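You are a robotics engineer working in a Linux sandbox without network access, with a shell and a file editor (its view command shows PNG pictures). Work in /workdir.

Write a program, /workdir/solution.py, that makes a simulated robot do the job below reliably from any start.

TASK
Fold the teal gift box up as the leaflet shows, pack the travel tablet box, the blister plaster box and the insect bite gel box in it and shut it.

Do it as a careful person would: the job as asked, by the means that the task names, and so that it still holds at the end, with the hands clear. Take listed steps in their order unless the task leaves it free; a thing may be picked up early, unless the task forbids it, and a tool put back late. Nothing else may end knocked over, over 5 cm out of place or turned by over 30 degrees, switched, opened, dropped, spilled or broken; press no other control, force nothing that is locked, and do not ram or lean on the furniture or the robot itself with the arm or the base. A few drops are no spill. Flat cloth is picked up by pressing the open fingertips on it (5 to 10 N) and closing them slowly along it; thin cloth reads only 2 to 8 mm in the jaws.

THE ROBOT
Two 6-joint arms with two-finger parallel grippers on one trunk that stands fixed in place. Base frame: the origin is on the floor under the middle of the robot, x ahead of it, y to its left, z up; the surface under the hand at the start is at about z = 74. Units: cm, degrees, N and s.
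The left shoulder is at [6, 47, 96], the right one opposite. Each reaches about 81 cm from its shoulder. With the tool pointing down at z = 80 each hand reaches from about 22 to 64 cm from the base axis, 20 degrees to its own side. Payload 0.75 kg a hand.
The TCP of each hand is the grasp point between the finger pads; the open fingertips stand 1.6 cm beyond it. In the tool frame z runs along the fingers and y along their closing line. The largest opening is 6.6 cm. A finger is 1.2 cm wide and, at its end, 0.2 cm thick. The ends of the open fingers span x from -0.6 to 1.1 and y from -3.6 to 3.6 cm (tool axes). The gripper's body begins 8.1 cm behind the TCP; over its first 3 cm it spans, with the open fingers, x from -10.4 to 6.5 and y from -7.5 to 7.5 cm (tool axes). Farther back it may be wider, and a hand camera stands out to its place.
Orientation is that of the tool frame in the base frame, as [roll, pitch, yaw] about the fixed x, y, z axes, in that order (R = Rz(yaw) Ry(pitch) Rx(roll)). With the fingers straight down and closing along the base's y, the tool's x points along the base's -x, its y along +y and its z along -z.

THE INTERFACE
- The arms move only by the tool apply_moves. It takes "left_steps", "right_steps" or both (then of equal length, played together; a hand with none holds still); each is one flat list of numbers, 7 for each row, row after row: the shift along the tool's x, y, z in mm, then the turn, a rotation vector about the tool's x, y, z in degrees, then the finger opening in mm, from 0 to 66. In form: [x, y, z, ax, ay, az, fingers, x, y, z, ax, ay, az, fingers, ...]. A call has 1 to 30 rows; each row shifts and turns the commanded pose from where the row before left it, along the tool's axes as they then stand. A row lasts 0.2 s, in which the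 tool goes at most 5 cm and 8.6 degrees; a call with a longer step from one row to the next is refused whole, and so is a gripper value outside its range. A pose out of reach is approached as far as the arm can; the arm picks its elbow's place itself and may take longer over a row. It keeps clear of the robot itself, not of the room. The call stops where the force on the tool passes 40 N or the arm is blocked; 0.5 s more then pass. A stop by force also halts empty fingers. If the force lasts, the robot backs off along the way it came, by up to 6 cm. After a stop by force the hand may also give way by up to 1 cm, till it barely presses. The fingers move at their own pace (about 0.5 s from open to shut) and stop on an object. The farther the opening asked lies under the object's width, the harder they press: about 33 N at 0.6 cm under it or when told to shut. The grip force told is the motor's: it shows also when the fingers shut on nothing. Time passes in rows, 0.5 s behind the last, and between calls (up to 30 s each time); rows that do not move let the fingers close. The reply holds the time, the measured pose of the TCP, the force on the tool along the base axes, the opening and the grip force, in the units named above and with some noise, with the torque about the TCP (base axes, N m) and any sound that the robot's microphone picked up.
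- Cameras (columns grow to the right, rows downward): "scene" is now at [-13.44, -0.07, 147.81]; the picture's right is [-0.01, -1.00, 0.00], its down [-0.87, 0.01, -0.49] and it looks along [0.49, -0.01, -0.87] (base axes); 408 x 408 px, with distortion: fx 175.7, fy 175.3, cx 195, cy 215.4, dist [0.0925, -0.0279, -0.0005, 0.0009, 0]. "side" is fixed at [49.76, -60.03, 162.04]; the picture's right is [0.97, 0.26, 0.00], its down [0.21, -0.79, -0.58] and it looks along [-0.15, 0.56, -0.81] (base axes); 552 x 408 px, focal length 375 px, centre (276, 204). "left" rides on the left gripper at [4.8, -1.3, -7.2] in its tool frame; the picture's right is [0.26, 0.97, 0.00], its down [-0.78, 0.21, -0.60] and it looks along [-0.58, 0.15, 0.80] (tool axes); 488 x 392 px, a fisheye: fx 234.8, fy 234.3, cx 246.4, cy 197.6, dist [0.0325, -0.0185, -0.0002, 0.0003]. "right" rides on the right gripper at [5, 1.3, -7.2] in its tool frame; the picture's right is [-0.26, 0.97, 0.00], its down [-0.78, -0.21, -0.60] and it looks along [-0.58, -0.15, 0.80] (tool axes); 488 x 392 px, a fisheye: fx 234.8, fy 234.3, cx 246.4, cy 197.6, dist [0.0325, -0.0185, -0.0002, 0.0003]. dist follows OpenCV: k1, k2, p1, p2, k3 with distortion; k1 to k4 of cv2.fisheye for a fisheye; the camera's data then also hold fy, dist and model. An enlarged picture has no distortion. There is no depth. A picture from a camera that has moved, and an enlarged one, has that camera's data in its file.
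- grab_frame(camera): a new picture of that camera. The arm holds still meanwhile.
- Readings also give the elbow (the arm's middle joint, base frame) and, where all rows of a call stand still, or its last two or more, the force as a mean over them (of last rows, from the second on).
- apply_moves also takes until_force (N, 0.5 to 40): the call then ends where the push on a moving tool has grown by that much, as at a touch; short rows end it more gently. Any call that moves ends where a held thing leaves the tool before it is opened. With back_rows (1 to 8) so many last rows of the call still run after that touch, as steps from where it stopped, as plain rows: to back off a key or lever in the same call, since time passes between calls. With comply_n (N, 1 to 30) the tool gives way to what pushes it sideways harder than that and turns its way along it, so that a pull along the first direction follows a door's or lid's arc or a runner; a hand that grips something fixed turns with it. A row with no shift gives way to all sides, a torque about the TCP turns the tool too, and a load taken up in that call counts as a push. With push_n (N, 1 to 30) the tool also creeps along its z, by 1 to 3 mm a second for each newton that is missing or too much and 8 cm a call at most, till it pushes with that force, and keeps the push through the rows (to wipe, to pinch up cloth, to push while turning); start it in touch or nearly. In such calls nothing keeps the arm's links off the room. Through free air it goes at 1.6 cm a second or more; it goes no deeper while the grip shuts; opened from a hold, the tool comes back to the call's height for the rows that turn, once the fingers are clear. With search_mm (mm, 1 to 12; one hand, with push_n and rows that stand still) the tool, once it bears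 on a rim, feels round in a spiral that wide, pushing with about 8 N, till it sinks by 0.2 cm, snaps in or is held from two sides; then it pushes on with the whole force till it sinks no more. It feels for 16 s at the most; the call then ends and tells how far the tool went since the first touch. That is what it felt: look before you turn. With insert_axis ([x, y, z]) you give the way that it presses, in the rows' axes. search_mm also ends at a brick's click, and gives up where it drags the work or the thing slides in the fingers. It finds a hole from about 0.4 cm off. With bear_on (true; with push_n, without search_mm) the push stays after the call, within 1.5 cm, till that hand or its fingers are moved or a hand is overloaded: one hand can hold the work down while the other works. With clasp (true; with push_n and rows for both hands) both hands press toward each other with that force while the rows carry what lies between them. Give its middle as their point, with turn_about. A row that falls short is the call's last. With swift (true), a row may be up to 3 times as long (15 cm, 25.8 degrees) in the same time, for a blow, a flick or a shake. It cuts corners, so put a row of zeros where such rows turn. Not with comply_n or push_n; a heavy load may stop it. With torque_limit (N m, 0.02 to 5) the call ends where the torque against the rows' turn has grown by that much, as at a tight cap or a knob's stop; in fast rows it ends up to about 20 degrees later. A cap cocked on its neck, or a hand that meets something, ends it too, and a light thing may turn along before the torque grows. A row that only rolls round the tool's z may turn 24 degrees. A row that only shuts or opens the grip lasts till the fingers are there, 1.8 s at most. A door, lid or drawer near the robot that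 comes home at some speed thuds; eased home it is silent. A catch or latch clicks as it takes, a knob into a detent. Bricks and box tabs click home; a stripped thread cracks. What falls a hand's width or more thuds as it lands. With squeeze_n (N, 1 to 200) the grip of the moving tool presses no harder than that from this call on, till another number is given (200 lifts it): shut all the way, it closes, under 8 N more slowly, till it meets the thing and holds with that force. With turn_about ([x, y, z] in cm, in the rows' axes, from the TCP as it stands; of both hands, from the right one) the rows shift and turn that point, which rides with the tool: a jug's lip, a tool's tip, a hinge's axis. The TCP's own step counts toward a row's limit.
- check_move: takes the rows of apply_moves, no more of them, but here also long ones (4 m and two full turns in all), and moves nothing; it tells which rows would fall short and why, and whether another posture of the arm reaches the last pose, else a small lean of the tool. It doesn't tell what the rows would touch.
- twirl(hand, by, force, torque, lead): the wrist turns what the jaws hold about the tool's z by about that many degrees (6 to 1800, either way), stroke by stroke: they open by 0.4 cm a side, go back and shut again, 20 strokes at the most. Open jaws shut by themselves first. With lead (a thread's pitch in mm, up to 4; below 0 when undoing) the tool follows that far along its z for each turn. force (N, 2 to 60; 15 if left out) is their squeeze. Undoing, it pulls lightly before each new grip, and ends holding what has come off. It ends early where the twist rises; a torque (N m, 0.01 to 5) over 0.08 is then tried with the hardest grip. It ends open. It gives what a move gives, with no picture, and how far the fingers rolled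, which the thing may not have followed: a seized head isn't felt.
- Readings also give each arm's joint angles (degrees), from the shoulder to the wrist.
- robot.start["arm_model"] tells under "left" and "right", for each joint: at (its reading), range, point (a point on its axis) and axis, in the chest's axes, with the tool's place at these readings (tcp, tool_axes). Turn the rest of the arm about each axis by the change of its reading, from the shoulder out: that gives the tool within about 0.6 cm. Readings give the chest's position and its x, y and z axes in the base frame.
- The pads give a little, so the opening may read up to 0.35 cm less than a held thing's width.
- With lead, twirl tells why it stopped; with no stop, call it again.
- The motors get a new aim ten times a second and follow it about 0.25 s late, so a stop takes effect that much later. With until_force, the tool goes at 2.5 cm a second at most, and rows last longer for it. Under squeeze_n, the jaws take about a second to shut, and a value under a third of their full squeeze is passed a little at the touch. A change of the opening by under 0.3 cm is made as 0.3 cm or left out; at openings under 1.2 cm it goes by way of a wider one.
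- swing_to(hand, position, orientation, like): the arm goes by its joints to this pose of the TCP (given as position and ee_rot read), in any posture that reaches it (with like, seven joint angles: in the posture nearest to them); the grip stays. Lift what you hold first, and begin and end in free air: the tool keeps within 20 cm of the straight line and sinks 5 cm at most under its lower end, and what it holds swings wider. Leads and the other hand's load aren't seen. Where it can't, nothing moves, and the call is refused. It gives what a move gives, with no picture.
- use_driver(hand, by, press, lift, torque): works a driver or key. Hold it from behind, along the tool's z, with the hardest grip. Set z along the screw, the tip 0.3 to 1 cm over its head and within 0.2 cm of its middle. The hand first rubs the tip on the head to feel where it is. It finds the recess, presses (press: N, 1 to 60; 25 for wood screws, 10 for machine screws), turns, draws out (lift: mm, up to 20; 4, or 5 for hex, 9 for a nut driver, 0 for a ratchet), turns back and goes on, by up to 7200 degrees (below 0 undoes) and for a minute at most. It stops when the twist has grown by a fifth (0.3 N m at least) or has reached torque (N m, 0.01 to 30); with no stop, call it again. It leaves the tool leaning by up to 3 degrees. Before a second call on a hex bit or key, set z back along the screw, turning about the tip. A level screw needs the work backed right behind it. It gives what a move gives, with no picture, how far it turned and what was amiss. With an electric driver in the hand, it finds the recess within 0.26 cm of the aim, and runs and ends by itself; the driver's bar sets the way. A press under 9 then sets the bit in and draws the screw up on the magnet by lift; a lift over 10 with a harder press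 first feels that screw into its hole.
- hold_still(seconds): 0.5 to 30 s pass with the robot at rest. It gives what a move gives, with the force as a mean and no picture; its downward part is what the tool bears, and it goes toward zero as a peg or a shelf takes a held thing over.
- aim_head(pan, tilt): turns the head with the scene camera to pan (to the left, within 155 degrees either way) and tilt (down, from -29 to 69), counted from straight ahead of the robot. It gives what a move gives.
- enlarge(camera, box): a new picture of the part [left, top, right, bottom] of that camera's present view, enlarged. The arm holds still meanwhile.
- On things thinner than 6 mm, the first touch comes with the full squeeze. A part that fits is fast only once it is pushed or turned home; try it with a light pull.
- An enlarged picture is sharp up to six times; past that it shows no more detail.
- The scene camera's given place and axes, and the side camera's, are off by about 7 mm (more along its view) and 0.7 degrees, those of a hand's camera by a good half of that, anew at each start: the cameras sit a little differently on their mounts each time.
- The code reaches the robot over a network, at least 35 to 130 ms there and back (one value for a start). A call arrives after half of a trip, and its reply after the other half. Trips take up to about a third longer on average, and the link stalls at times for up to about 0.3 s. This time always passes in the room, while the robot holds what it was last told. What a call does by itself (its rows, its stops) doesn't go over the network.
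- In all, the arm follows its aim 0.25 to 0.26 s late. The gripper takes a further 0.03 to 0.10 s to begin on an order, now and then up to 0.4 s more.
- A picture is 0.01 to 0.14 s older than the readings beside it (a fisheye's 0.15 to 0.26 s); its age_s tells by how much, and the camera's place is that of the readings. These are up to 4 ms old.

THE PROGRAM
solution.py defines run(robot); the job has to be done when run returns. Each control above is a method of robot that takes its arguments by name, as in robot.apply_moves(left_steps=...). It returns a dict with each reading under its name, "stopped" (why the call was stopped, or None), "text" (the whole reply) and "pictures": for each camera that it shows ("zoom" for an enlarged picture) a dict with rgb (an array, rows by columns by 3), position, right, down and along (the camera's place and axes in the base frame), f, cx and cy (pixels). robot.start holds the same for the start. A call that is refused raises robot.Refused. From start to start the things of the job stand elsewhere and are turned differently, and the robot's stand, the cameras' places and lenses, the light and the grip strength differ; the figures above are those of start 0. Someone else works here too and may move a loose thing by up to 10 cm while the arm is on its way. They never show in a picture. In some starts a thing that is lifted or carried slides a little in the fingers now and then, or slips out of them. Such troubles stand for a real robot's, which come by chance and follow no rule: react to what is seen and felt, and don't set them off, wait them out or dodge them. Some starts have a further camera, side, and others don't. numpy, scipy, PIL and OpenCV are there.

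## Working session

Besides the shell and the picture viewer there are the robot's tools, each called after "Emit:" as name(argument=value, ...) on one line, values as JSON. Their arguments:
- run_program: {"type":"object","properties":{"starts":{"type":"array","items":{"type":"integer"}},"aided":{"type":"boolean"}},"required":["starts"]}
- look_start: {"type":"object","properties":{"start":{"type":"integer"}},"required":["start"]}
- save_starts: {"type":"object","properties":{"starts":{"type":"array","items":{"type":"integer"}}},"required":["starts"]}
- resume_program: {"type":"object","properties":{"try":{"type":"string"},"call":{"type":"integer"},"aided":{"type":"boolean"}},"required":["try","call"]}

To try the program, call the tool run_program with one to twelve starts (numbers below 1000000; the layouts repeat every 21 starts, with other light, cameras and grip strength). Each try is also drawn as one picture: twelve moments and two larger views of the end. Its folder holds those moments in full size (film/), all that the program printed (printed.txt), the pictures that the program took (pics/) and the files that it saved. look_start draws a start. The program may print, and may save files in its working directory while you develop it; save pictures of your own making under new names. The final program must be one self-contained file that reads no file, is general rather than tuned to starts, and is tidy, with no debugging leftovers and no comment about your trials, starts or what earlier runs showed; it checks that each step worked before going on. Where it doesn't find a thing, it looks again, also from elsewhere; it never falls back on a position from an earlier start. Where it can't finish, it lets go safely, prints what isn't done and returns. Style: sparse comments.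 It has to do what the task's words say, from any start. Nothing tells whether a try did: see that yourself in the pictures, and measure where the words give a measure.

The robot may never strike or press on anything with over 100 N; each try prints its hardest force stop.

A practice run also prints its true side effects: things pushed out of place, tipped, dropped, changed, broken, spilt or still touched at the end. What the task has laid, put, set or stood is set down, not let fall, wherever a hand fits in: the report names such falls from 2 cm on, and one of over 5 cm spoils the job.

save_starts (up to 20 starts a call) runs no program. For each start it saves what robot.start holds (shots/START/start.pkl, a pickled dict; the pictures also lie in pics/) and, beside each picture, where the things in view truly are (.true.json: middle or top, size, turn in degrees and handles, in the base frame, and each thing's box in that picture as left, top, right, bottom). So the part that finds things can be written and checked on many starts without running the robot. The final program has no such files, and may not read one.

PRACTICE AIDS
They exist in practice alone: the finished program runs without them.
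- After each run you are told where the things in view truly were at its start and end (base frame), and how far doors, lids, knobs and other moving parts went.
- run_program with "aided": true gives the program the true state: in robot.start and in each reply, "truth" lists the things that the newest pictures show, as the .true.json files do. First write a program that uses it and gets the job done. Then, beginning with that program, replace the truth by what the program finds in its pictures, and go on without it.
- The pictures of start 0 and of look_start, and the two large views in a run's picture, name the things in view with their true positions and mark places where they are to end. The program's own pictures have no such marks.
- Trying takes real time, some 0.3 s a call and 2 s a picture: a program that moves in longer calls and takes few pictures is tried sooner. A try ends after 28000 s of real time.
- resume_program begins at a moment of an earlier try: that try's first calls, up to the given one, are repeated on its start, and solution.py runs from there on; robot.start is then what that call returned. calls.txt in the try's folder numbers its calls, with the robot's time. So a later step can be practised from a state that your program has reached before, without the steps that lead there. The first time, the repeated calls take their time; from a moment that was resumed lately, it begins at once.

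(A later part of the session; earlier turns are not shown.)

```bash
cd /workdir && cat dev/a_base.py dev/b_arm.py dev/c_box.py
```

```text
"""Folds the teal gift box, packs the three cartons and shuts it.  Units: cm, degrees, N."""
import re

import cv2
import numpy as np
from scipy.ndimage import map_coordinates
from scipy.optimize import least_squares, minimize
from scipy.spatial.transform import Rotation

TABLE = 74.0
CARD = 0.3
X, Y, Z = np.eye(3)


class Failed(Exception):
    pass


class Stopped(Failed):
    pass


def vec(*values):
    return np.array(values, float)


def unit(v):
    v = np.asarray(v, float)
    return v / np.linalg.norm(v, axis=-1, keepdims=True)


def sin(a):
    return np.sin(np.radians(a))


def cos(a):
    return np.cos(np.radians(a))


def atan2(y, x):
    return np.degrees(np.arctan2(y, x))


def wrap(a):
    return (a + 180) % 360 - 180


def rot(v):
    return cv2.Rodrigues(np.radians(np.asarray(v, float)))[0]


def rotvec(R):
    return Rotation.from_matrix(R).as_rotvec(degrees=True)


def tool_frame(z, x):
    z = unit(z)
    x = unit(x - z * (z @ x))
    return np.column_stack([x, np.cross(z, x), z])


def polar(radius, angle):
    return vec(radius * cos(angle), radius * sin(angle))
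# ---------------------------------------------------------------- arms

JOINTS = [0, 1, 3, 4, 5, 6]
LOW = vec(-170, -100, 5, -170, -100, -170)
HIGH = vec(170, 69.5, 175, 170, 122, 170)
TIP = vec(0.55, 0, 1.6)
SAG = vec(0.2, 0.183, 0.18, 0.7, 0.4, 0.7)
FRICTION = vec(0.13, 0.5, 0.5, 0.22, 0.24, 0.2)
LOAD_FRICTION = vec(0, 0.09, 0, 0, 0, 0)
MOST_FORCE = 33


class Chain:
    """Kinematics of one arm; err holds joint zeros (6), shoulder shift (3), tilt (2) and link lengths (3)."""

    def __init__(self, shoulder, err=np.zeros(14)):
        self.sign = -np.sign(shoulder[1])
        self.zero = err[:6]
        self.origin = shoulder + err[6:9]
        self.base = rot([err[9], err[10], 0])
        self.upper = vec(5.955, 0, 30 + err[11])
        self.fore, self.hand = 30 + err[12], 19.97 + err[13]

    def links(self, q):
        q = q + self.zero
        R, p, axes, points = self.base, self.origin, [], []
        for angle, axis, step in zip(q, [Z * self.sign, Y, Y, Z * self.sign, Y, Z * self.sign],
                                     [0 * Z, self.upper, 0 * Z, self.fore * Z, 0 * Z, self.hand * Z]):
            axes.append(R @ axis)
            points.append(p)
            R = R @ rot(axis * angle)
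            p = p + R @ step
        return p, R, np.array(axes), np.array(points)

    def pose(self, q):
        return self.links(q)[:2]

    def joints(self, p, R, near=None):
        w = self.base.T @ (p - R[:, 2] * self.hand - self.origin)
        upper, reach = np.linalg.norm(self.upper), np.linalg.norm(w)
        c = (reach ** 2 - upper ** 2 - self.fore ** 2) / (2 * upper * self.fore)
        if abs(c) > 1:
            return None
        bend, offset = np.degrees(np.arccos(c)), atan2(self.upper[0], self.upper[2])
        waist = atan2(w[1], w[0])
        lift = atan2(np.hypot(w[0], w[1]), w[2]) - atan2(self.fore * sin(bend), upper + self.fore * c) - offset
        M = (self.base @ rot(Z * waist) @ rot(Y * (lift + bend + offset))).T @ R
        q = vec(waist * self.sign, lift, bend + offset, atan2(M[1, 2], M[0, 2]) * self.sign,
                atan2(np.hypot(M[0, 2], M[1, 2]), M[2, 2]), atan2(M[2, 1], -M[2, 0]) * self.sign) - self.zero
        if near is not None:
            q = near + wrap(q - near)
        return q

    def load(self, q, force=(0, 0, 0)):
        """Joint torques (N m) from the arm's weight and from pressing with that force."""
        p, R, axes, P = self.links(q)
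        masses = [(1, 0.79, P[1] + 0.68 * (P[2] - P[1])), (2, 0.73, P[2] + 0.62 * (P[4] - P[2])),
                  (4, 0.115, P[4] + 4.7 * R[:, 2]), (5, 0.6, p - 10 * R[:, 2] - 0.8 * R[:, 0])]
        torque = np.cross(axes, p + R @ TIP - P) @ np.asarray(force) * -0.01
        for link, mass, centre in masses:
            torque[:link + 1] += (np.cross(axes, centre - P)[:, 2] * -0.0981 * mass)[:link + 1]
        return torque

    def felt(self, q, torque):
        """The size of the force that the robot reckons from those motor torques."""
        p, _, axes, P = self.links(q)
        J = np.hstack([np.cross(axes, p - P) / 100, axes])
        return np.linalg.norm(np.linalg.solve(J.T @ J + 1e-4 * np.eye(6), J.T @ torque)[:3])


class Pose:
    """The point midway between the fingertips, the tool's axes, the opening and the force to press with."""

    def __init__(self, tip, R, width, force=(0, 0, 0)):
        self.tip, self.R, self.width, self.force = np.asarray(tip, float), R, width, np.asarray(force, float)

    def moved(self, shift=(0, 0, 0), width=None, force=None):
        return Pose(self.tip + shift, self.R, self.width if width is None else width,
                    self.force if force is None else force)

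    def blend(self, other, t):
        return Pose(self.tip + t * (other.tip - self.tip), self.R @ rot(t * rotvec(self.R.T @ other.R)),
                    self.width + t * (other.width - self.width), self.force + t * (other.force - self.force))


class Arm:
    """Turns true fingertip poses into commands that allow for the sag and friction of the joints."""

    def __init__(self, name, start):
        self.name = name
        self.shoulder = np.array(start['arm_model'][name]['point'][1]) + np.round(start['chest position'])
        self.nominal = self.true = Chain(self.shoulder)
        self.mount = np.zeros(6)
        self.trim = {1: np.zeros(6), -1: np.zeros(6)}
        self.read(start)
        self.command = self.q.copy()
        self.aim = self.pose()

    def read(self, reply):
        n = self.name
        self.reading = (np.array(reply[n + '_position']),
                        Rotation.from_euler('xyz', reply[n + '_ee_rot'], degrees=True).as_matrix())
        self.q = np.array(reply[n + '_joint angles'])[JOINTS]
        fine = self.nominal.joints(*self.reading, near=self.q)
        if fine is not None and np.abs(fine - self.q).max() < 0.3:
            self.q = np.clip(fine, self.q - 0.05, self.q + 0.05)
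        self.width, self.grip = reply[n + '_width'], reply[n + '_gripper_force']
        self.force = np.array(reply[n + '_contact_force'])

    def pose(self):
        p, R = self.true.pose(self.q)
        return Pose(p + R @ TIP, R, self.width)

    def solve(self, pose, near=None):
        return self.true.joints(pose.tip - pose.R @ TIP, pose.R, near)

    def reaches(self, pose, margin=0.0):
        q = self.solve(pose)
        return q is not None and bool(np.all(q > LOW + margin) and np.all(q < HIGH - margin) and q[4] > 8)

    def commands(self, poses):
        """Joint commands for a run of poses, and the way in which each joint last moves."""
        at, out, way = self.q, [], np.zeros(6)
        for pose in poses:
            q = self.solve(pose, at)
            if q is None or np.any(q < LOW - 3) or np.any(q > HIGH + 3):
                raise Failed('a pose is out of reach of the %s arm' % self.name)
            torque = self.nominal.load(q, pose.force)
            way = np.where(np.abs(q - at) > 0.02, np.sign(q - at), way)
            band = FRICTION + LOAD_FRICTION * np.abs(torque)
            trim = np.where(way > 0, self.trim[1], np.where(way < 0, self.trim[-1], (self.trim[1] + self.trim[-1]) / 2))
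            weight = self.nominal.load(q)
            effort = weight - torque + way * band / SAG
            effort *= min(1, MOST_FORCE / max(self.nominal.felt(q, effort), 1))
            out.append(np.clip(q + SAG * (effort - weight) + trim, LOW - 4, HIGH + vec(4, 0.4, 2, 4, 3, 4)))
            at = np.where(np.abs(q - at) > 0.02, q, at)
        return out, way, q

    def row(self, before, after, width):
        (p, R), (p1, R1) = self.nominal.pose(before), self.nominal.pose(after)
        return vec(*(10 * R.T @ (p1 - p)), *rotvec(R.T @ R1), 10 * np.clip(width, 0, 6.6))

    def learn(self, way, wanted, before):
        for sign in (1, -1):
            moved = (way == sign) & (sign * (self.q - before) > 0.15)
            self.trim[sign] = np.clip(self.trim[sign] + 0.5 * moved * (wanted - self.q), -0.7, 0.7)


class Rig:
    """Both arms and the cameras."""

    def __init__(self, robot):
        self.robot = robot
        self.arms = {n: Arm(n, robot.start) for n in ('left', 'right')}
        self.last = robot.start
        self.heard = ''
        self.cameras = list(robot.start['pictures'])

    def take(self, reply):
        self.last = reply
        self.heard += ''.join(re.findall(r'heard: .*', reply['text']))
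        for arm in self.arms.values():
            if arm.name + '_position' in reply:
                arm.read(reply)
        return reply

    def swing(self, arm, pose):
        q = arm.solve(pose)
        q = q - SAG * arm.nominal.load(q)
        p, R = arm.nominal.pose(q)
        angles = Rotation.from_matrix(R).as_euler('xyz', degrees=True)
        self.take(self.robot.swing_to(hand=arm.name, position=p.tolist(), orientation=angles.tolist(),
                                      like=np.insert(q, 2, 0).tolist()))
        arm.command, arm.aim = q, pose.moved(width=arm.aim.width)

    def move(self, paths, step=2.0, learn=False, **options):
        """Plays lists of poses (one list an arm, all of one length), at most `step` cm a row."""
        runs = {arm: [] for arm in paths}
        at = {arm: arm.aim for arm in paths}
        for goals in zip(*paths.values()):
            goals = dict(zip(paths, goals))
            size = max(max(np.linalg.norm(g.tip - at[a].tip), np.linalg.norm(rotvec(at[a].R.T @ g.R)) / 2.5,
                           np.linalg.norm(g.force - at[a].force) / 10)
                       for a, g in goals.items())
            count = max(1, int(np.ceil(size / step)))
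            for arm, goal in goals.items():
                runs[arm] += [at[arm].blend(goal, (i + 1) / count) for i in range(count)]
            at = goals
        if step > 0.6:
            for arm, run in runs.items():
                end, prior = run[-1], ([arm.aim] + run)[-2]
                run[-1:] = [prior.blend(end, t) for t in (0.7, 0.93, 1)]
        plans = {arm: arm.commands(run) for arm, run in runs.items()}
        before = {arm: arm.q for arm in paths}
        self.play({arm: [(q, p.width) for q, p in zip(plans[arm][0], runs[arm])] for arm in paths}, options)
        for arm, (_, way, wanted) in plans.items():
            arm.aim = at[arm]
            if learn:
                arm.learn(way, wanted, before[arm])

    def play(self, queue, options):
        """Sends joint commands as rows, halving those that are too long."""
        while any(queue.values()):
            rows, i = {arm: [] for arm in queue}, 0
            while i < min(30, len(next(iter(queue.values())))):
                last = {arm: todo[i - 1][0] if i else arm.command for arm, todo in queue.items()}
                row = {arm: arm.row(last[arm], *todo[i]) for arm, todo in queue.items()}
                if any(np.linalg.norm(r[:3]) > 48 or np.linalg.norm(r[3:6]) > 8.3 for r in row.values()):
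                    for arm, todo in queue.items():
                        todo.insert(i, ((last[arm] + todo[i][0]) / 2, todo[i][1]))
                    continue
                for arm in queue:
                    rows[arm] += row[arm].tolist()
                i += 1
            stopped = self.take(self.robot.apply_moves(**{a.name + '_steps': r for a, r in rows.items()},
                                                       **options))['stopped']
            if stopped:
                self.recover(queue, stopped, i)
                continue
            for arm, todo in queue.items():
                arm.command = todo[i - 1][0]
                del todo[:i]

    def recover(self, queue, reason, sent):
        """A stop relaxes both arms: the idle one presses again, and a slip in the jaws does not end the move."""
        idle = {a: [(a.command, a.aim.width)] * 2 for a in self.arms.values() if a not in queue and a.aim.force.any()}
        for arm in self.arms.values():
            arm.command = arm.q - SAG * arm.nominal.load(arm.q) + (arm.trim[1] + arm.trim[-1]) / 2
        self.play(idle, {})
        row = re.search(r'row (\d+)', reason)
        for todo in queue.values():
            del todo[:min(int(row[1]) - 1 if row else sent, len(todo) - 1)]
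        if 'left the tool' not in reason:
            for arm, todo in queue.items():
                arm.aim = arm.pose().moved(width=todo[0][1])
            raise Stopped(reason)

    def travel(self, *goals):
        """Goes by the joints through free air to (arm, pose) goals."""
        paths = {}
        for arm, goal in goals:
            start, end = arm.solve(arm.aim, arm.q), arm.solve(goal)
            if end is None:
                raise Failed('a pose is out of reach of the %s arm' % arm.name)
            paths[arm] = []
            for t in np.linspace(0, 1, 7)[1:-1]:
                p, R = arm.true.pose((arm.q if start is None else start) * (1 - t) + end * t)
                pose = arm.aim.blend(goal, t)
                bent = Pose(p + R @ TIP, R, pose.width)
                bent = bent.moved(Z * max(0, pose.tip[2] - bent.tip[2]))
                paths[arm].append(bent if arm.reaches(bent) else Pose(p + R @ TIP, R, pose.width))
            paths[arm].append(goal)
        self.move(paths, 2.8, learn=True)

    def go(self, arm, *poses, step=2.0, learn=False, **options):
        self.move({arm: list(poses)}, step, learn, **options)

    def settle(self, *arms, tolerance=0.12):
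        """Corrects what is left between aim and reading; for hands in free air."""
        for _ in range(3):
            off = [a for a in arms if np.linalg.norm(a.pose().tip - a.aim.tip) > tolerance]
            if not off:
                break
            self.move({a: [a.aim] * 2 for a in off}, 0.5, learn=True)

    def bear_down(self, arm, press):
        """Deepens the command of a hand that rests on something until it feels that much."""
        for _ in range(4):
            if arm.force[2] > press - 2 or np.linalg.norm(arm.force) > 29:
                break
            extra = arm.nominal.load(arm.q) - arm.nominal.load(arm.q, -1.2 * min(press - arm.force[2], 10) * Z)
            self.play({arm: [(arm.command + SAG * extra, arm.aim.width)] * 2}, {})

    def look(self, camera):
        return self.take(self.robot.grab_frame(camera=camera))['pictures'][camera]

    def enlarge(self, camera, box):
        return self.take(self.robot.enlarge(camera=camera, box=[int(x) for x in box]))['pictures']['zoom']
# ---------------------------------------------------------------- the things

def both_halves(half):
    return half + [(-u, v) for u, v in half[::-1]]


def blank_panels():
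    """For each panel of the flat blank: its parent, the way out from its crease, its outline and its uncut sides."""
    panels = {
        'base': (None, None, both_halves([(8.65, -7.65), (8.65, 7.65)]), (0, 1, 2)),
        'front': ('base', (0, -1), both_halves([(8.65, -7.65), (8.65, -12.45)]), (1,)),
        'top': ('front', (0, -1), both_halves([(8.5, -12.45), (8.5, -13.15)]), (1,)),
        'inner': ('top', (0, -1), both_halves([(8.35, -13.15), (8.15, -17.63), (6.65, -17.63), (6.5, -17.87),
                                               (3.2, -17.87), (3.05, -17.63)]), ()),
        'back': ('base', (0, 1), both_halves([(8.65, 7.65), (8.65, 12.45)]), (1,)),
        'lid': ('back', (0, 1), both_halves([(8.2, 12.45), (8.2, 26.77)]), (0, 1, 2)),
        'flap': ('lid', (0, 1), both_halves([(7.85, 26.77), (6.6, 30.7)]), ())}
    for s in (-1, 1):
        for name, parent, out, outline, uncut in (
                (('side', s), 'base', (s, 0), [(8.65, -7.3), (13.45, -7.3), (13.45, 7.3), (8.65, 7.3)], (0, 2)),
                (('ear', s, -1), ('side', s), (0, -1),
                 [(8.9, -7.3), (8.9, -13.15), (12.2, -13.15), (13.22, -11.2), (13.22, -7.3)], ()),
                (('ear', s, 1), ('side', s), (0, 1), [(8.9, 7.3), (8.9, 12.7), (12.25, 12.7), (13.3, 10.8), (13.3, 7.3)], ()),
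                (('wing', s), 'lid', (s, 0),
                 [(8.2, 12.9), (9.7, 13.55), (11.0, 15.1), (12.3, 17.4), (12.3, 24.4), (8.2, 26.0)], ())):
            panels[name] = (parent, out, [(s * u, v) for u, v in outline], uncut)
    return panels


PANELS = blank_panels()
HINGES = list(PANELS)[1:]
ROLLED = {'front': 90, 'top': 88, 'inner': 92}


class Box:
    """The base's frame: u toward the robot, v toward the lid, so mirrored when the lid lies to the left."""

    def __init__(self, centre, yaw, angles=None):
        self.c, self.yaw = vec(centre[0], centre[1], TABLE), yaw
        self.angles = dict.fromkeys(HINGES, 0.0) | (angles or {})
        self.flip = 1 if cos(yaw) < 0 else -1
        self.A = rot(Z * yaw) @ np.diag([self.flip, 1, 1])

    def at(self, *p):
        return self.c + self.A @ vec(*p)

    def dir(self, *p):
        return self.A @ vec(*p)

    def placed(self, centre, yaw):
        return Box(centre, yaw, self.angles)

    def bent(self, angles):
        return Box(self.c, self.yaw, self.angles | angles)

    def frames(self):
        """For each panel, the map from the flat blank's middle plane to the room."""
        out = {'base': (self.A, self.at(0, 0, CARD / 2))}
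        for name, (parent, way, outline, _) in list(PANELS.items())[1:]:
            turn, pivot = rot(vec(way[1], -way[0], 0) * self.angles[name]), vec(*outline[0], 0)
            R, p = out[parent]
            out[name] = R @ turn, p + R @ (pivot - turn @ pivot)
        return out


class Carton:
    def __init__(self, name, size, hue):
        self.name, self.size, self.hue = name, vec(*size), hue
        self.c = self.axis = None

    def corners(self, centre=None, axis=None):
        if centre is None:
            centre, axis = self.c, self.axis
        return np.array([centre + a * axis * self.size[0] / 2 + b * np.cross(Z, axis) * self.size[1] / 2
                         for a, b in ((1, 1), (1, -1), (-1, -1), (-1, 1))])
```

```bash
cd /workdir && cat dev/c_see.py dev/c_find.py dev/c_fit.py
```

```text
# ---------------------------------------------------------------- cameras

class View:
    """A picture with its camera's pose."""

    def __init__(self, picture):
        self.pic = picture
        self.rgb = picture['rgb'].astype(np.float32)
        u, _, v = np.linalg.svd(np.column_stack([picture['right'], picture['down'], picture['along']]))
        self.p, self.R = np.array(picture['position'], float), u @ v

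    def project(self, points, p=None, R=None):
        pic = self.pic
        x, y, z = ((points - (self.p if p is None else p)) @ (self.R if R is None else R)).T
        k = pic.get('dist')
        if pic.get('model') == 'fisheye':
            r = np.hypot(x, y) + 1e-9
            t = np.minimum(np.arctan2(r, z), 1.45)
            s = t * (1 + t * t * (k[0] + t * t * (k[1] + t * t * (k[2] + t * t * k[3])))) / r
            u, v = x * s, y * s
        else:
            u, v = x / np.maximum(z, 0.1), y / np.maximum(z, 0.1)
            if k is not None:
                r2 = np.minimum(u * u + v * v, 3.0)
                s = 1 + r2 * (k[0] + r2 * (k[1] + r2 * k[4]))
                u, v = (u * s + 2 * k[2] * u * v + k[3] * (r2 + 2 * u * u),
                        v * s + k[2] * (r2 + 2 * v * v) + 2 * k[3] * u * v)
        return np.stack([pic['cx'] - 0.5 + pic['f'] * u, pic['cy'] - 0.5 + pic.get('fy', pic['f']) * v], -1)

    def sample(self, image, points):
        uv = self.project(points.reshape(-1, 3)).astype(np.float32).reshape(points.shape[:-1] + (2,))
        return cv2.remap(image, uv[..., 0], uv[..., 1], cv2.INTER_LINEAR)


RIM = [[(0, -17.65), (4.55, -17.65)], [(4.7, -17.92), (6.5, -17.92)], [(6.65, -17.63), (8.15, -17.63), (8.35, -13.15)],
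       [(8.9, -13.15), (12.2, -13.15), (13.22, -11.2), (13.22, -7.3)], [(13.45, -7.3), (13.45, 7.3)],
       [(13.3, 7.3), (13.3, 10.8), (12.25, 12.7), (8.9, 12.7)],
       [(11.0, 15.1), (12.3, 17.4), (12.3, 24.4), (8.4, 25.9)], [(7.8, 26.9), (6.6, 30.7), (0, 30.7)]]


def flat_rim():
    points, normals = [], []
    for line in RIM:
        for a, b in zip(np.array(line, float), np.array(line[1:], float)):
            length, d = np.linalg.norm(b - a), unit(b - a)
            for t in np.linspace(0.3, length - 0.3, int(length / 0.5)):
                for s in (1, -1):
                    points.append([s * (a[0] + d[0] * t), a[1] + d[1] * t, 0.15])
                    normals.append([s * d[1], -d[0], 0])
    return np.array(points), np.array(normals)


def fit_flat(view, box, reach, spread):
    """The camera pose that lays the blank's rim on its teal edges, and that pose's information matrix."""
    points, normals = flat_rim()
    points, normals, rgb = points @ box.A.T + box.c, normals @ box.A.T, view.rgb
    total = rgb.sum(2) + 1
    teal = cv2.GaussianBlur((rgb[..., 1] - rgb[..., 0]) / 255, (0, 0), 0.7)
    inner = (((rgb[..., 1] - rgb[..., 0]) / total > 0.08) & (total > 100)).astype(np.float32)
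    outer = ((rgb[..., 0] >= rgb[..., 1] * 0.93) & (total > 270)).astype(np.float32)
    p, R = view.p.copy(), view.R.copy()
    prior = np.diag(np.repeat(spread, 3) ** -2.0)
    for span in [s for s in (45, 30, 30, 20, 12, 8, 5, 3, 3) if s <= reach]:
        uv = view.project(points, p, R)
        along = unit(view.project(points + 0.05 * np.cross(Z, normals), p, R) - uv + 1e-9)
        n = view.project(points + 0.05 * normals, p, R) - uv
        n = unit(n - along * (n * along).sum(1)[:, None] + 1e-9)
        s = np.arange(-span - 3, span + 3.01, 0.5)
        line = uv[:, None] + n[:, None] * s[None, :, None]
        T, I, O = (map_coordinates(a, [line[..., 1], line[..., 0]], order=1) for a in (teal, inner, outer))
        drop = T[:, 5:-7] - T[:, 7:-5]
        score = drop * (I[:, :-12] > 0.9) * (O[:, 12:] > 0.9)
        i, k = np.arange(len(uv)), np.clip(score.argmax(1), 1, score.shape[1] - 2)
        a, b, c = drop[i, k - 1], drop[i, k], drop[i, k + 1]
        ok = (score[i, k] > 0.015) & (b >= a) & (b >= c) & (unit(points - p) @ R[:, 2] > 0.2)
        if ok.sum() < 40:
            return None
        seen = (uv + n * (s[6:-6][k] + 0.25 * (a - c) / np.minimum(a - 2 * b + c, -1e-6))[:, None])[ok]
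        sigma = max(span / 5, 0.5)
        for _ in range(3):
            def miss(x):
                return ((view.project(points[ok], p + x[:3], rot(x[3:]) @ R) - seen) * n[ok]).sum(1)
            r = miss(np.zeros(6))
            J = np.array([(miss(0.01 * e) - r) / 0.01 for e in np.eye(6)]).T
            w = 1 / (sigma ** 2 + r ** 2)
            info = J.T @ (J * w[:, None])
            x = -np.linalg.solve(info + prior, J.T @ (w * r) + prior @ np.r_[p - view.p, rotvec(R @ view.R.T)])
            p, R = p + x[:3], rot(x[3:]) @ R
    if np.median(np.abs(r)) > 0.7:
        return None
    return p, R, info


def camera_in_tool(view, reading):
    return reading[1].T @ (view.p - reading[0]), reading[1].T @ view.R


def fingertip_rays(view, reading, width):
    """Camera-frame rays to the outer corner of each fingertip, with that corner's place in the tool frame."""
    p, R = reading
    found = []
    for side in (-1, 1):
        corner = vec(1.03, side * (width / 2 + 0.12), 1.6)
        x, y = np.meshgrid(np.arange(-1.5, 2.8, 0.02), corner[1] + np.arange(-1.5, 1.5, 0.02))
        grey = view.sample(view.rgb.max(2), np.stack([x, y, np.full_like(x, 1.6)], -1) @ R.T + p)
        dark, bright = np.percentile(grey, 8), np.percentile(grey[:, -40:], 5)
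        if bright < 1.8 * dark:
            continue
        _, labels, stats, _ = cv2.connectedComponentsWithStats((grey < (dark + bright) / 2).astype(np.uint8))
        finger = labels == 1 + stats[1:, 4].argmax()
        end = finger & (x > x[finger].max() - 0.05)
        seen = vec(x[finger].max(), y[end].mean(), 1.6)
        if np.linalg.norm(seen - corner) < 1.3:
            found.append((unit(view.R.T @ (R @ seen + p - view.p)), corner))
    return found


ARM_SPREAD = vec(1, 1, 1, 3, 2, 3, 0.4, 0.4, 0.4, 0.3, 0.3, 0.15, 0.15, 0.1, 0.4, 0.4, 0.4, 0.4, 0.4, 0.4)


def calibrate(shots, tips, centre):
    """Fits both arms' errors to camera poses found from the blank; returns the shift and turn that its place needs."""
    floor = np.diag(vec(0.08, 0.08, 0.08, 0.3, 0.3, 0.3) ** 2)
    weights = {arm: [np.linalg.cholesky(np.linalg.inv(4 * np.linalg.inv(info + 1e-3 * np.eye(6)) + floor)).T
                     for *_, info in found] for arm, found in shots.items()}
    spread = np.r_[ARM_SPREAD, ARM_SPREAD, 1.2, 1.2, 0.8]

    def residuals(errors):
        shift, turn, out = vec(*errors[40:42], 0), rot(Z * errors[42]), [errors / spread]
        for arm, x in zip(shots, (errors[:20], errors[20:40])):
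            chain, mount = Chain(arm.shoulder, x[:14]), rot(x[17:])
            for weight, (q, (cp, cR), p, R, _) in zip(weights[arm], shots[arm]):
                tp, tR = chain.pose(q)
                out.append(weight @ np.r_[tp + tR @ (cp + x[14:17]) - centre - shift - turn @ (p - centre),
                                          rotvec(tR @ mount @ cR @ (turn @ R).T)])
            out += [(unit(corner - cp - x[14:17]) - mount @ cR @ ray) / 0.004 for ray, corner, (cp, cR) in tips[arm]]
        return np.concatenate(out)

    errors = least_squares(residuals, np.zeros(43), loss='soft_l1', f_scale=2, x_scale=spread, max_nfev=25).x
    for arm, x in zip(shots, (errors[:20], errors[20:40])):
        arm.true, arm.mount = Chain(arm.shoulder, x[:14]), x[14:]
        arm.aim = arm.pose()
    return vec(*errors[40:42], 0), errors[42]
# ---------------------------------------------------------------- finding things on the table

def grid(xs, ys, z=TABLE):
    x, y = np.meshgrid(xs, ys, indexing='ij')
    return np.stack([x, y, np.full_like(x, z)], -1)


def is_teal(rgb):
    total = rgb.sum(-1) + 1
    return ((rgb[..., 1] - rgb[..., 0]) / total > 0.08) & (total > 90)


def largest(mask):
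    count, labels, stats, _ = cv2.connectedComponentsWithStats(mask.astype(np.uint8))
    return labels == 1 + stats[1:, 4].argmax() if count > 1 else mask


class Table:
    """The table's colour, its near edge and the bare part of its top."""
    STEP = 0.5

    def __init__(self, view):
        self.xs, self.ys = np.arange(15, 85, self.STEP), np.arange(-80, 80, self.STEP)
        points = grid(self.xs, self.ys)
        top = view.sample(view.rgb, points)
        middle = (np.abs(points[..., 0] - 48) < 11) & (np.abs(points[..., 1]) < 45)
        self.colour = np.median(top[middle & ~is_teal(top) & (top.sum(-1) > 0.6 * np.percentile(top[middle].sum(-1), 80))], 0)
        ratio = np.log((top + 3) / (self.colour + 3))
        shade = ratio.mean(-1)
        bare = (np.abs(ratio - shade[..., None]).max(-1) < 0.07) & (shade > -0.22)
        covered = cv2.dilate(is_teal(top).astype(np.uint8), np.ones((3, 3))) & (np.abs(points[..., 1]) < 45)
        self.top = largest(cv2.morphologyEx(bare | covered, cv2.MORPH_OPEN, np.ones((5, 5))))
        columns = self.top[:, np.abs(self.ys) < 40]
        self.edge = float(np.median(self.xs[columns.argmax(0)][columns.any(0)]))
        rows = self.top[(self.xs > self.edge + 3) & (self.xs < self.edge + 15)]
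        self.ends = np.median(self.ys[rows.argmax(1)]), np.median(self.ys[::-1][rows[:, ::-1].argmax(1)])

    def bears(self, point, margin):
        return (point[0] > self.edge + margin) & (point[1] > self.ends[0] + margin) & (point[1] < self.ends[1] - margin)
# ---------------------------------------------------------------- fitting the box to a picture

class Mesh:
    """The blank's faces and short pieces of its cut edges."""

    def __init__(self):
        corners, owner, self.faces, cuts, normals, self.cut_owner = [], [], [], [], [], []
        for i, (_, _, outline, uncut) in enumerate(PANELS.values()):
            line = np.array([(u, v, 0) for u, v in outline], float)
            for z in (-CARD / 2, CARD / 2):
                self.faces.append(slice(len(corners), len(corners) + len(line)))
                corners += list(line + Z * z)
                owner += [i] * len(line)
            for k, (a, b) in enumerate(zip(line, line[1:])):
                out = unit(np.cross(b - a, Z))
                stops = np.linspace(a, b, int(np.linalg.norm(b - a) / 1.6) + 2)
                for p, q in zip(stops, stops[1:]) if k not in uncut else ():
                    cuts.append([p - Z * CARD / 2, q - Z * CARD / 2, q + Z * CARD / 2, p + Z * CARD / 2])
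                    normals.append(out * np.sign(out @ (a - line.mean(0))))
                    self.cut_owner.append(i)
        self.first_cut, self.normals = len(corners), np.array(normals)
        self.points = np.vstack([corners, np.reshape(cuts, (-1, 3))])
        self.owner = np.r_[owner, np.repeat(self.cut_owner, 4)]
        self.bounds = np.array([(np.min(p[2], 0), np.max(p[2], 0)) for p in PANELS.values()])

    def place(self, box):
        R, p = (np.array(a) for a in zip(*box.frames().values()))
        return np.einsum('nij,nj->ni', R[self.owner], self.points) + p[self.owner], R, p

    def visible(self, box, eye):
        """Which pieces of cut edge face the eye with no panel in between."""
        points, R, p = self.place(box)
        middles = points[self.first_cut:].reshape(-1, 4, 3).mean(1)
        facing = (np.einsum('nij,nj->ni', R[self.cut_owner], self.normals) * (eye - middles)).sum(1) > 0
        start = np.einsum('pji,pnj->pni', R, middles - p[:, None])
        way = np.einsum('pji,nj->pni', R, unit(eye - middles))
        gap = -start[..., 2] / (way[..., 2] + 1e-9)
        hit = (start + gap[..., None] * way)[..., :2]
        inside = ((hit > self.bounds[:, None, 0]) & (hit < self.bounds[:, None, 1])).all(-1)
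        return facing & ~(inside & (gap > 0.05)).any(0)


MESH = Mesh()
FAR = 'side', -1
SCANS = ([[{('side', s): a} for a in range(0, 115, 7)] for s in (-1, 1)]
         + [[{'front': a, 'top': b * share, 'inner': b * (1 - share)} for a in range(0, 91, 15)
             for b in range(0, 181, 20) for share in (0.1, 0.45)]]
         + [[{'back': a} for a in range(0, 61, 5)]]
         + [[{'back': a, 'lid': b} for a in range(0, 91, 10) for b in range(0, 91, 10)]]
         + [[{('ear', s, e): a} for a in range(-60, 61, 10)] for s in (-1, 1) for e in (-1, 1)]
         + [[{'flap': a} for a in range(-10, 121, 10)]])


def tealness(rgb):
    return (rgb[..., 1] - rgb[..., 0]) / (rgb.sum(-1) + 30)


class Silhouette:
    """Compares the teal in a picture with a drawing of the box; what the dark arms cover is left out."""

    def __init__(self, view, table):
        self.view = view
        teal = np.clip((tealness(view.rgb) - tealness(table.colour)) / 0.12, 0, 1)
        dark = ((view.rgb.max(2) < 0.47 * table.colour.max()) & (teal < 0.5)).astype(np.uint8)
        dark = cv2.dilate(cv2.morphologyEx(dark, cv2.MORPH_OPEN, np.ones((4, 4))), np.ones((5, 5)))
        self.clear = 1 - dark.astype(np.float32)
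        self.teal = teal.astype(np.float32)
        self.bare = chroma(view.rgb, table.colour)[1] < 0.08

    def draw(self, box, visible=None):
        if visible is None:
            visible = MESH.visible(box, self.view.p)
        uv = np.int32((self.view.project(MESH.place(box)[0]).clip(-2000, 2000) * 2 + 0.5) * 16)
        height, width = self.teal.shape
        image = np.zeros((2 * height, 2 * width), np.uint8)
        for face in MESH.faces:
            cv2.fillPoly(image, [uv[face]], 255, shift=4)
        cv2.fillPoly(image, uv[MESH.first_cut:].reshape(-1, 4, 2)[visible], 40, shift=4)
        return cv2.resize(image, (width, height), interpolation=cv2.INTER_AREA).astype(np.float32) / 255

    def miss(self, box, blur, visible=None):
        error = (self.draw(box, visible) - self.teal) * self.clear
        shrink = max(1, int(blur))
        error = cv2.resize(error, None, fx=1 / shrink, fy=1 / shrink, interpolation=cv2.INTER_AREA)
        return cv2.GaussianBlur(error, (0, 0), blur / shrink).ravel() * shrink

    def cost(self, box, prior, blur=1.0):
        return float(np.sum(self.miss(box, blur) ** 2) + np.sum(self.strain(box, prior) ** 2))

    def strain(self, box, prior):
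        return np.array([0.5 * np.sqrt(abs(box.angles[h] - prior.angles[h]) + 1) for h in HINGES])

    def refine(self, box, prior, free, blurs):
        """Gauss-Newton over the pose and the free creases."""
        def made(x):
            return Box(x[:2], x[2], box.angles | dict(zip(free, x[3:])))

        x, x0 = (vec(*b.c[:2], b.yaw, *[b.angles[h] for h in free]) for b in (box, prior))
        for blur in blurs:
            steps = vec(0.1, 0.1, 0.3, *[1.5] * len(free)) * max(1, blur / 1.5)
            visible = MESH.visible(made(x), self.view.p)
            miss = self.miss(made(x), blur, visible)
            J = np.array([(self.miss(made(x + s), blur, visible) - miss) / s.sum() for s in np.diag(steps)])
            weight = np.r_[0, 0, 0, 0.125 / (np.abs(x - x0)[3:] + 1)]
            H, g = J @ J.T + np.diag(weight), J @ miss + weight * (x - x0)
            move = -np.linalg.solve(H + np.diag(0.02 * np.diag(H) + 0.02 / steps ** 2), g)
            x = min((x + k * move for k in (0, 0.5, 1, 2, 4)), key=lambda y: self.cost(made(y), prior, blur))
        return made(x)

    def fit(self, prior, free):
        """Scans the free creases from the base outward and refines everything together, by turns."""
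        box = prior
        for blurs in ((8, 5, 3, 3), (3, 2, 2, 1, 1)):
            for scan in SCANS:
                if set(scan[0]) <= set(free):
                    box = min([box] + [box.bent(angles) for angles in scan
                                       if FAR not in angles or (angles[FAR] > 42) == (prior.angles[FAR] > 42)],
                              key=lambda b: self.cost(b, prior, 2))
            box = self.refine(box, prior, free, blurs)
        return box

    def fault(self, box):
        """How much teal the drawing misses and how much bare table it covers, as a share of the teal that it covers."""
        drawn = self.draw(box) > 0.5
        near = cv2.dilate(drawn.astype(np.uint8), np.ones((25, 25))) > 0
        wrong = ((self.teal > 0.9) & near & ~drawn) | (self.bare & drawn)
        wrong = cv2.morphologyEx((wrong * self.clear).astype(np.uint8), cv2.MORPH_OPEN, np.ones((3, 3)))
        return (wrong.sum() + 1) / ((self.teal * self.clear)[drawn].sum() + 1)

    def search(self, box, yaws):
        """Where on the table a box of that shape covers the teal best."""
        xs, ys, near = np.arange(-15, 110, 0.5), np.arange(-95, 95, 0.5), np.arange(-38, 38, 0.5)
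        points = grid(xs, ys)
        evidence = self.view.sample((2 * self.teal - 1) * self.clear, points) * (points[..., 0] < 80)
        found = []
        for yaw in yaws:
            shape = self.view.sample(self.draw(box.placed(box.c, yaw)), grid(box.c[0] + near, box.c[1] + near))
            _, score, _, (j, i) = cv2.minMaxLoc(cv2.matchTemplate(evidence, shape, cv2.TM_CCORR))
            found.append((score, xs[i] + 38, ys[j] + 38, yaw))
        _, x, y, yaw = max(found)
        return box.placed((x, y), yaw)


def chroma(rgb, table):
    """Hue, saturation and brightness against the table's colour."""
    ratio = np.log((rgb + 8) / (table + 8))
    a, b = ratio[..., 0] - ratio[..., 1], ratio[..., 2] - ratio[..., 1]
    return atan2(b, a), np.hypot(a, b), ratio.max(-1)


def fit_carton(view, carton, around, reach, table, colour=None):
    """Sets the carton to where its outline covers its own colour and no bare table or card; tells if it is there."""
    step, top = 0.1 if reach < 30 else 0.3, TABLE + carton.size[2]
    points = grid(*(c + np.arange(-reach, reach, step) for c in around[:2]), top)
    rgb = view.sample(view.rgb, points)
    lit = (rgb.max(-1) > 0.5 * np.percentile(rgb.max(-1), 90)) & ~is_teal(rgb)
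    if not lit.any():
        return False
    hue, saturation, light = chroma(rgb, np.median(rgb[lit], 0) if colour is None else colour)
    own = (np.abs(wrap(hue - carton.hue)) < 24) & (saturation > 0.11) & (saturation < 1.5) & (light > -0.55)
    own &= table.bears(np.moveaxis(points, -1, 0), 0.5) & (points[..., 0] < 78) & ~is_teal(rgb)
    size, area = int(0.9 / step), carton.size[0] * carton.size[1] / step ** 2
    strength = cv2.blur(saturation * own * (light > -0.15), (3 * size, 3 * size))
    own &= saturation > 0.55 * strength.max()
    other = ~own & (light > -0.55) & ((saturation < 0.1) | (hue < 0) | ((hue > 155) & (saturation > 0.5)))
    labels = cv2.connectedComponents(cv2.morphologyEx(own.astype(np.uint8), cv2.MORPH_CLOSE, np.ones((size, size))))[1]
    blob = (labels == labels.flat[(strength * own).argmax()]) & (labels > 0)
    if strength.max() < 0.1 or not 0.25 * area < blob.sum() < 3 * area:
        return False
    evidence = (own & blob).astype(np.float32) - other
    (y, x), sides, turn = cv2.minAreaRect(cv2.findNonZero(blob.astype(np.uint8)))

    def place(p):
        carton.c, carton.axis = vec(p[0], p[1], TABLE), rot(Z * p[2]) @ X

    def cost(p):
        place(p)
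        corners = carton.corners()[:, :2]
        feet = view.p[:2] + (corners - view.p[:2]) * (view.p[2] - top) / (view.p[2] - TABLE)
        outline = np.int32((np.vstack([corners, feet]) - points[0, 0, :2])[:, ::-1] / step * 16)
        mask = cv2.fillConvexPoly(np.zeros(own.shape, np.uint8), cv2.convexHull(outline), 1, shift=4)
        return -evidence[mask > 0].sum()

    start = vec(*(points[0, 0, :2] + step * vec(x, y)), 90 * (sides[0] > sides[1]) - turn)
    place(minimize(cost, start, method='Nelder-Mead', options=dict(
        initial_simplex=start + np.vstack([0 * Z, np.diag([0.7, 0.7, 8])]), xatol=0.03, fatol=1, maxfev=150)).x)
    return True
```

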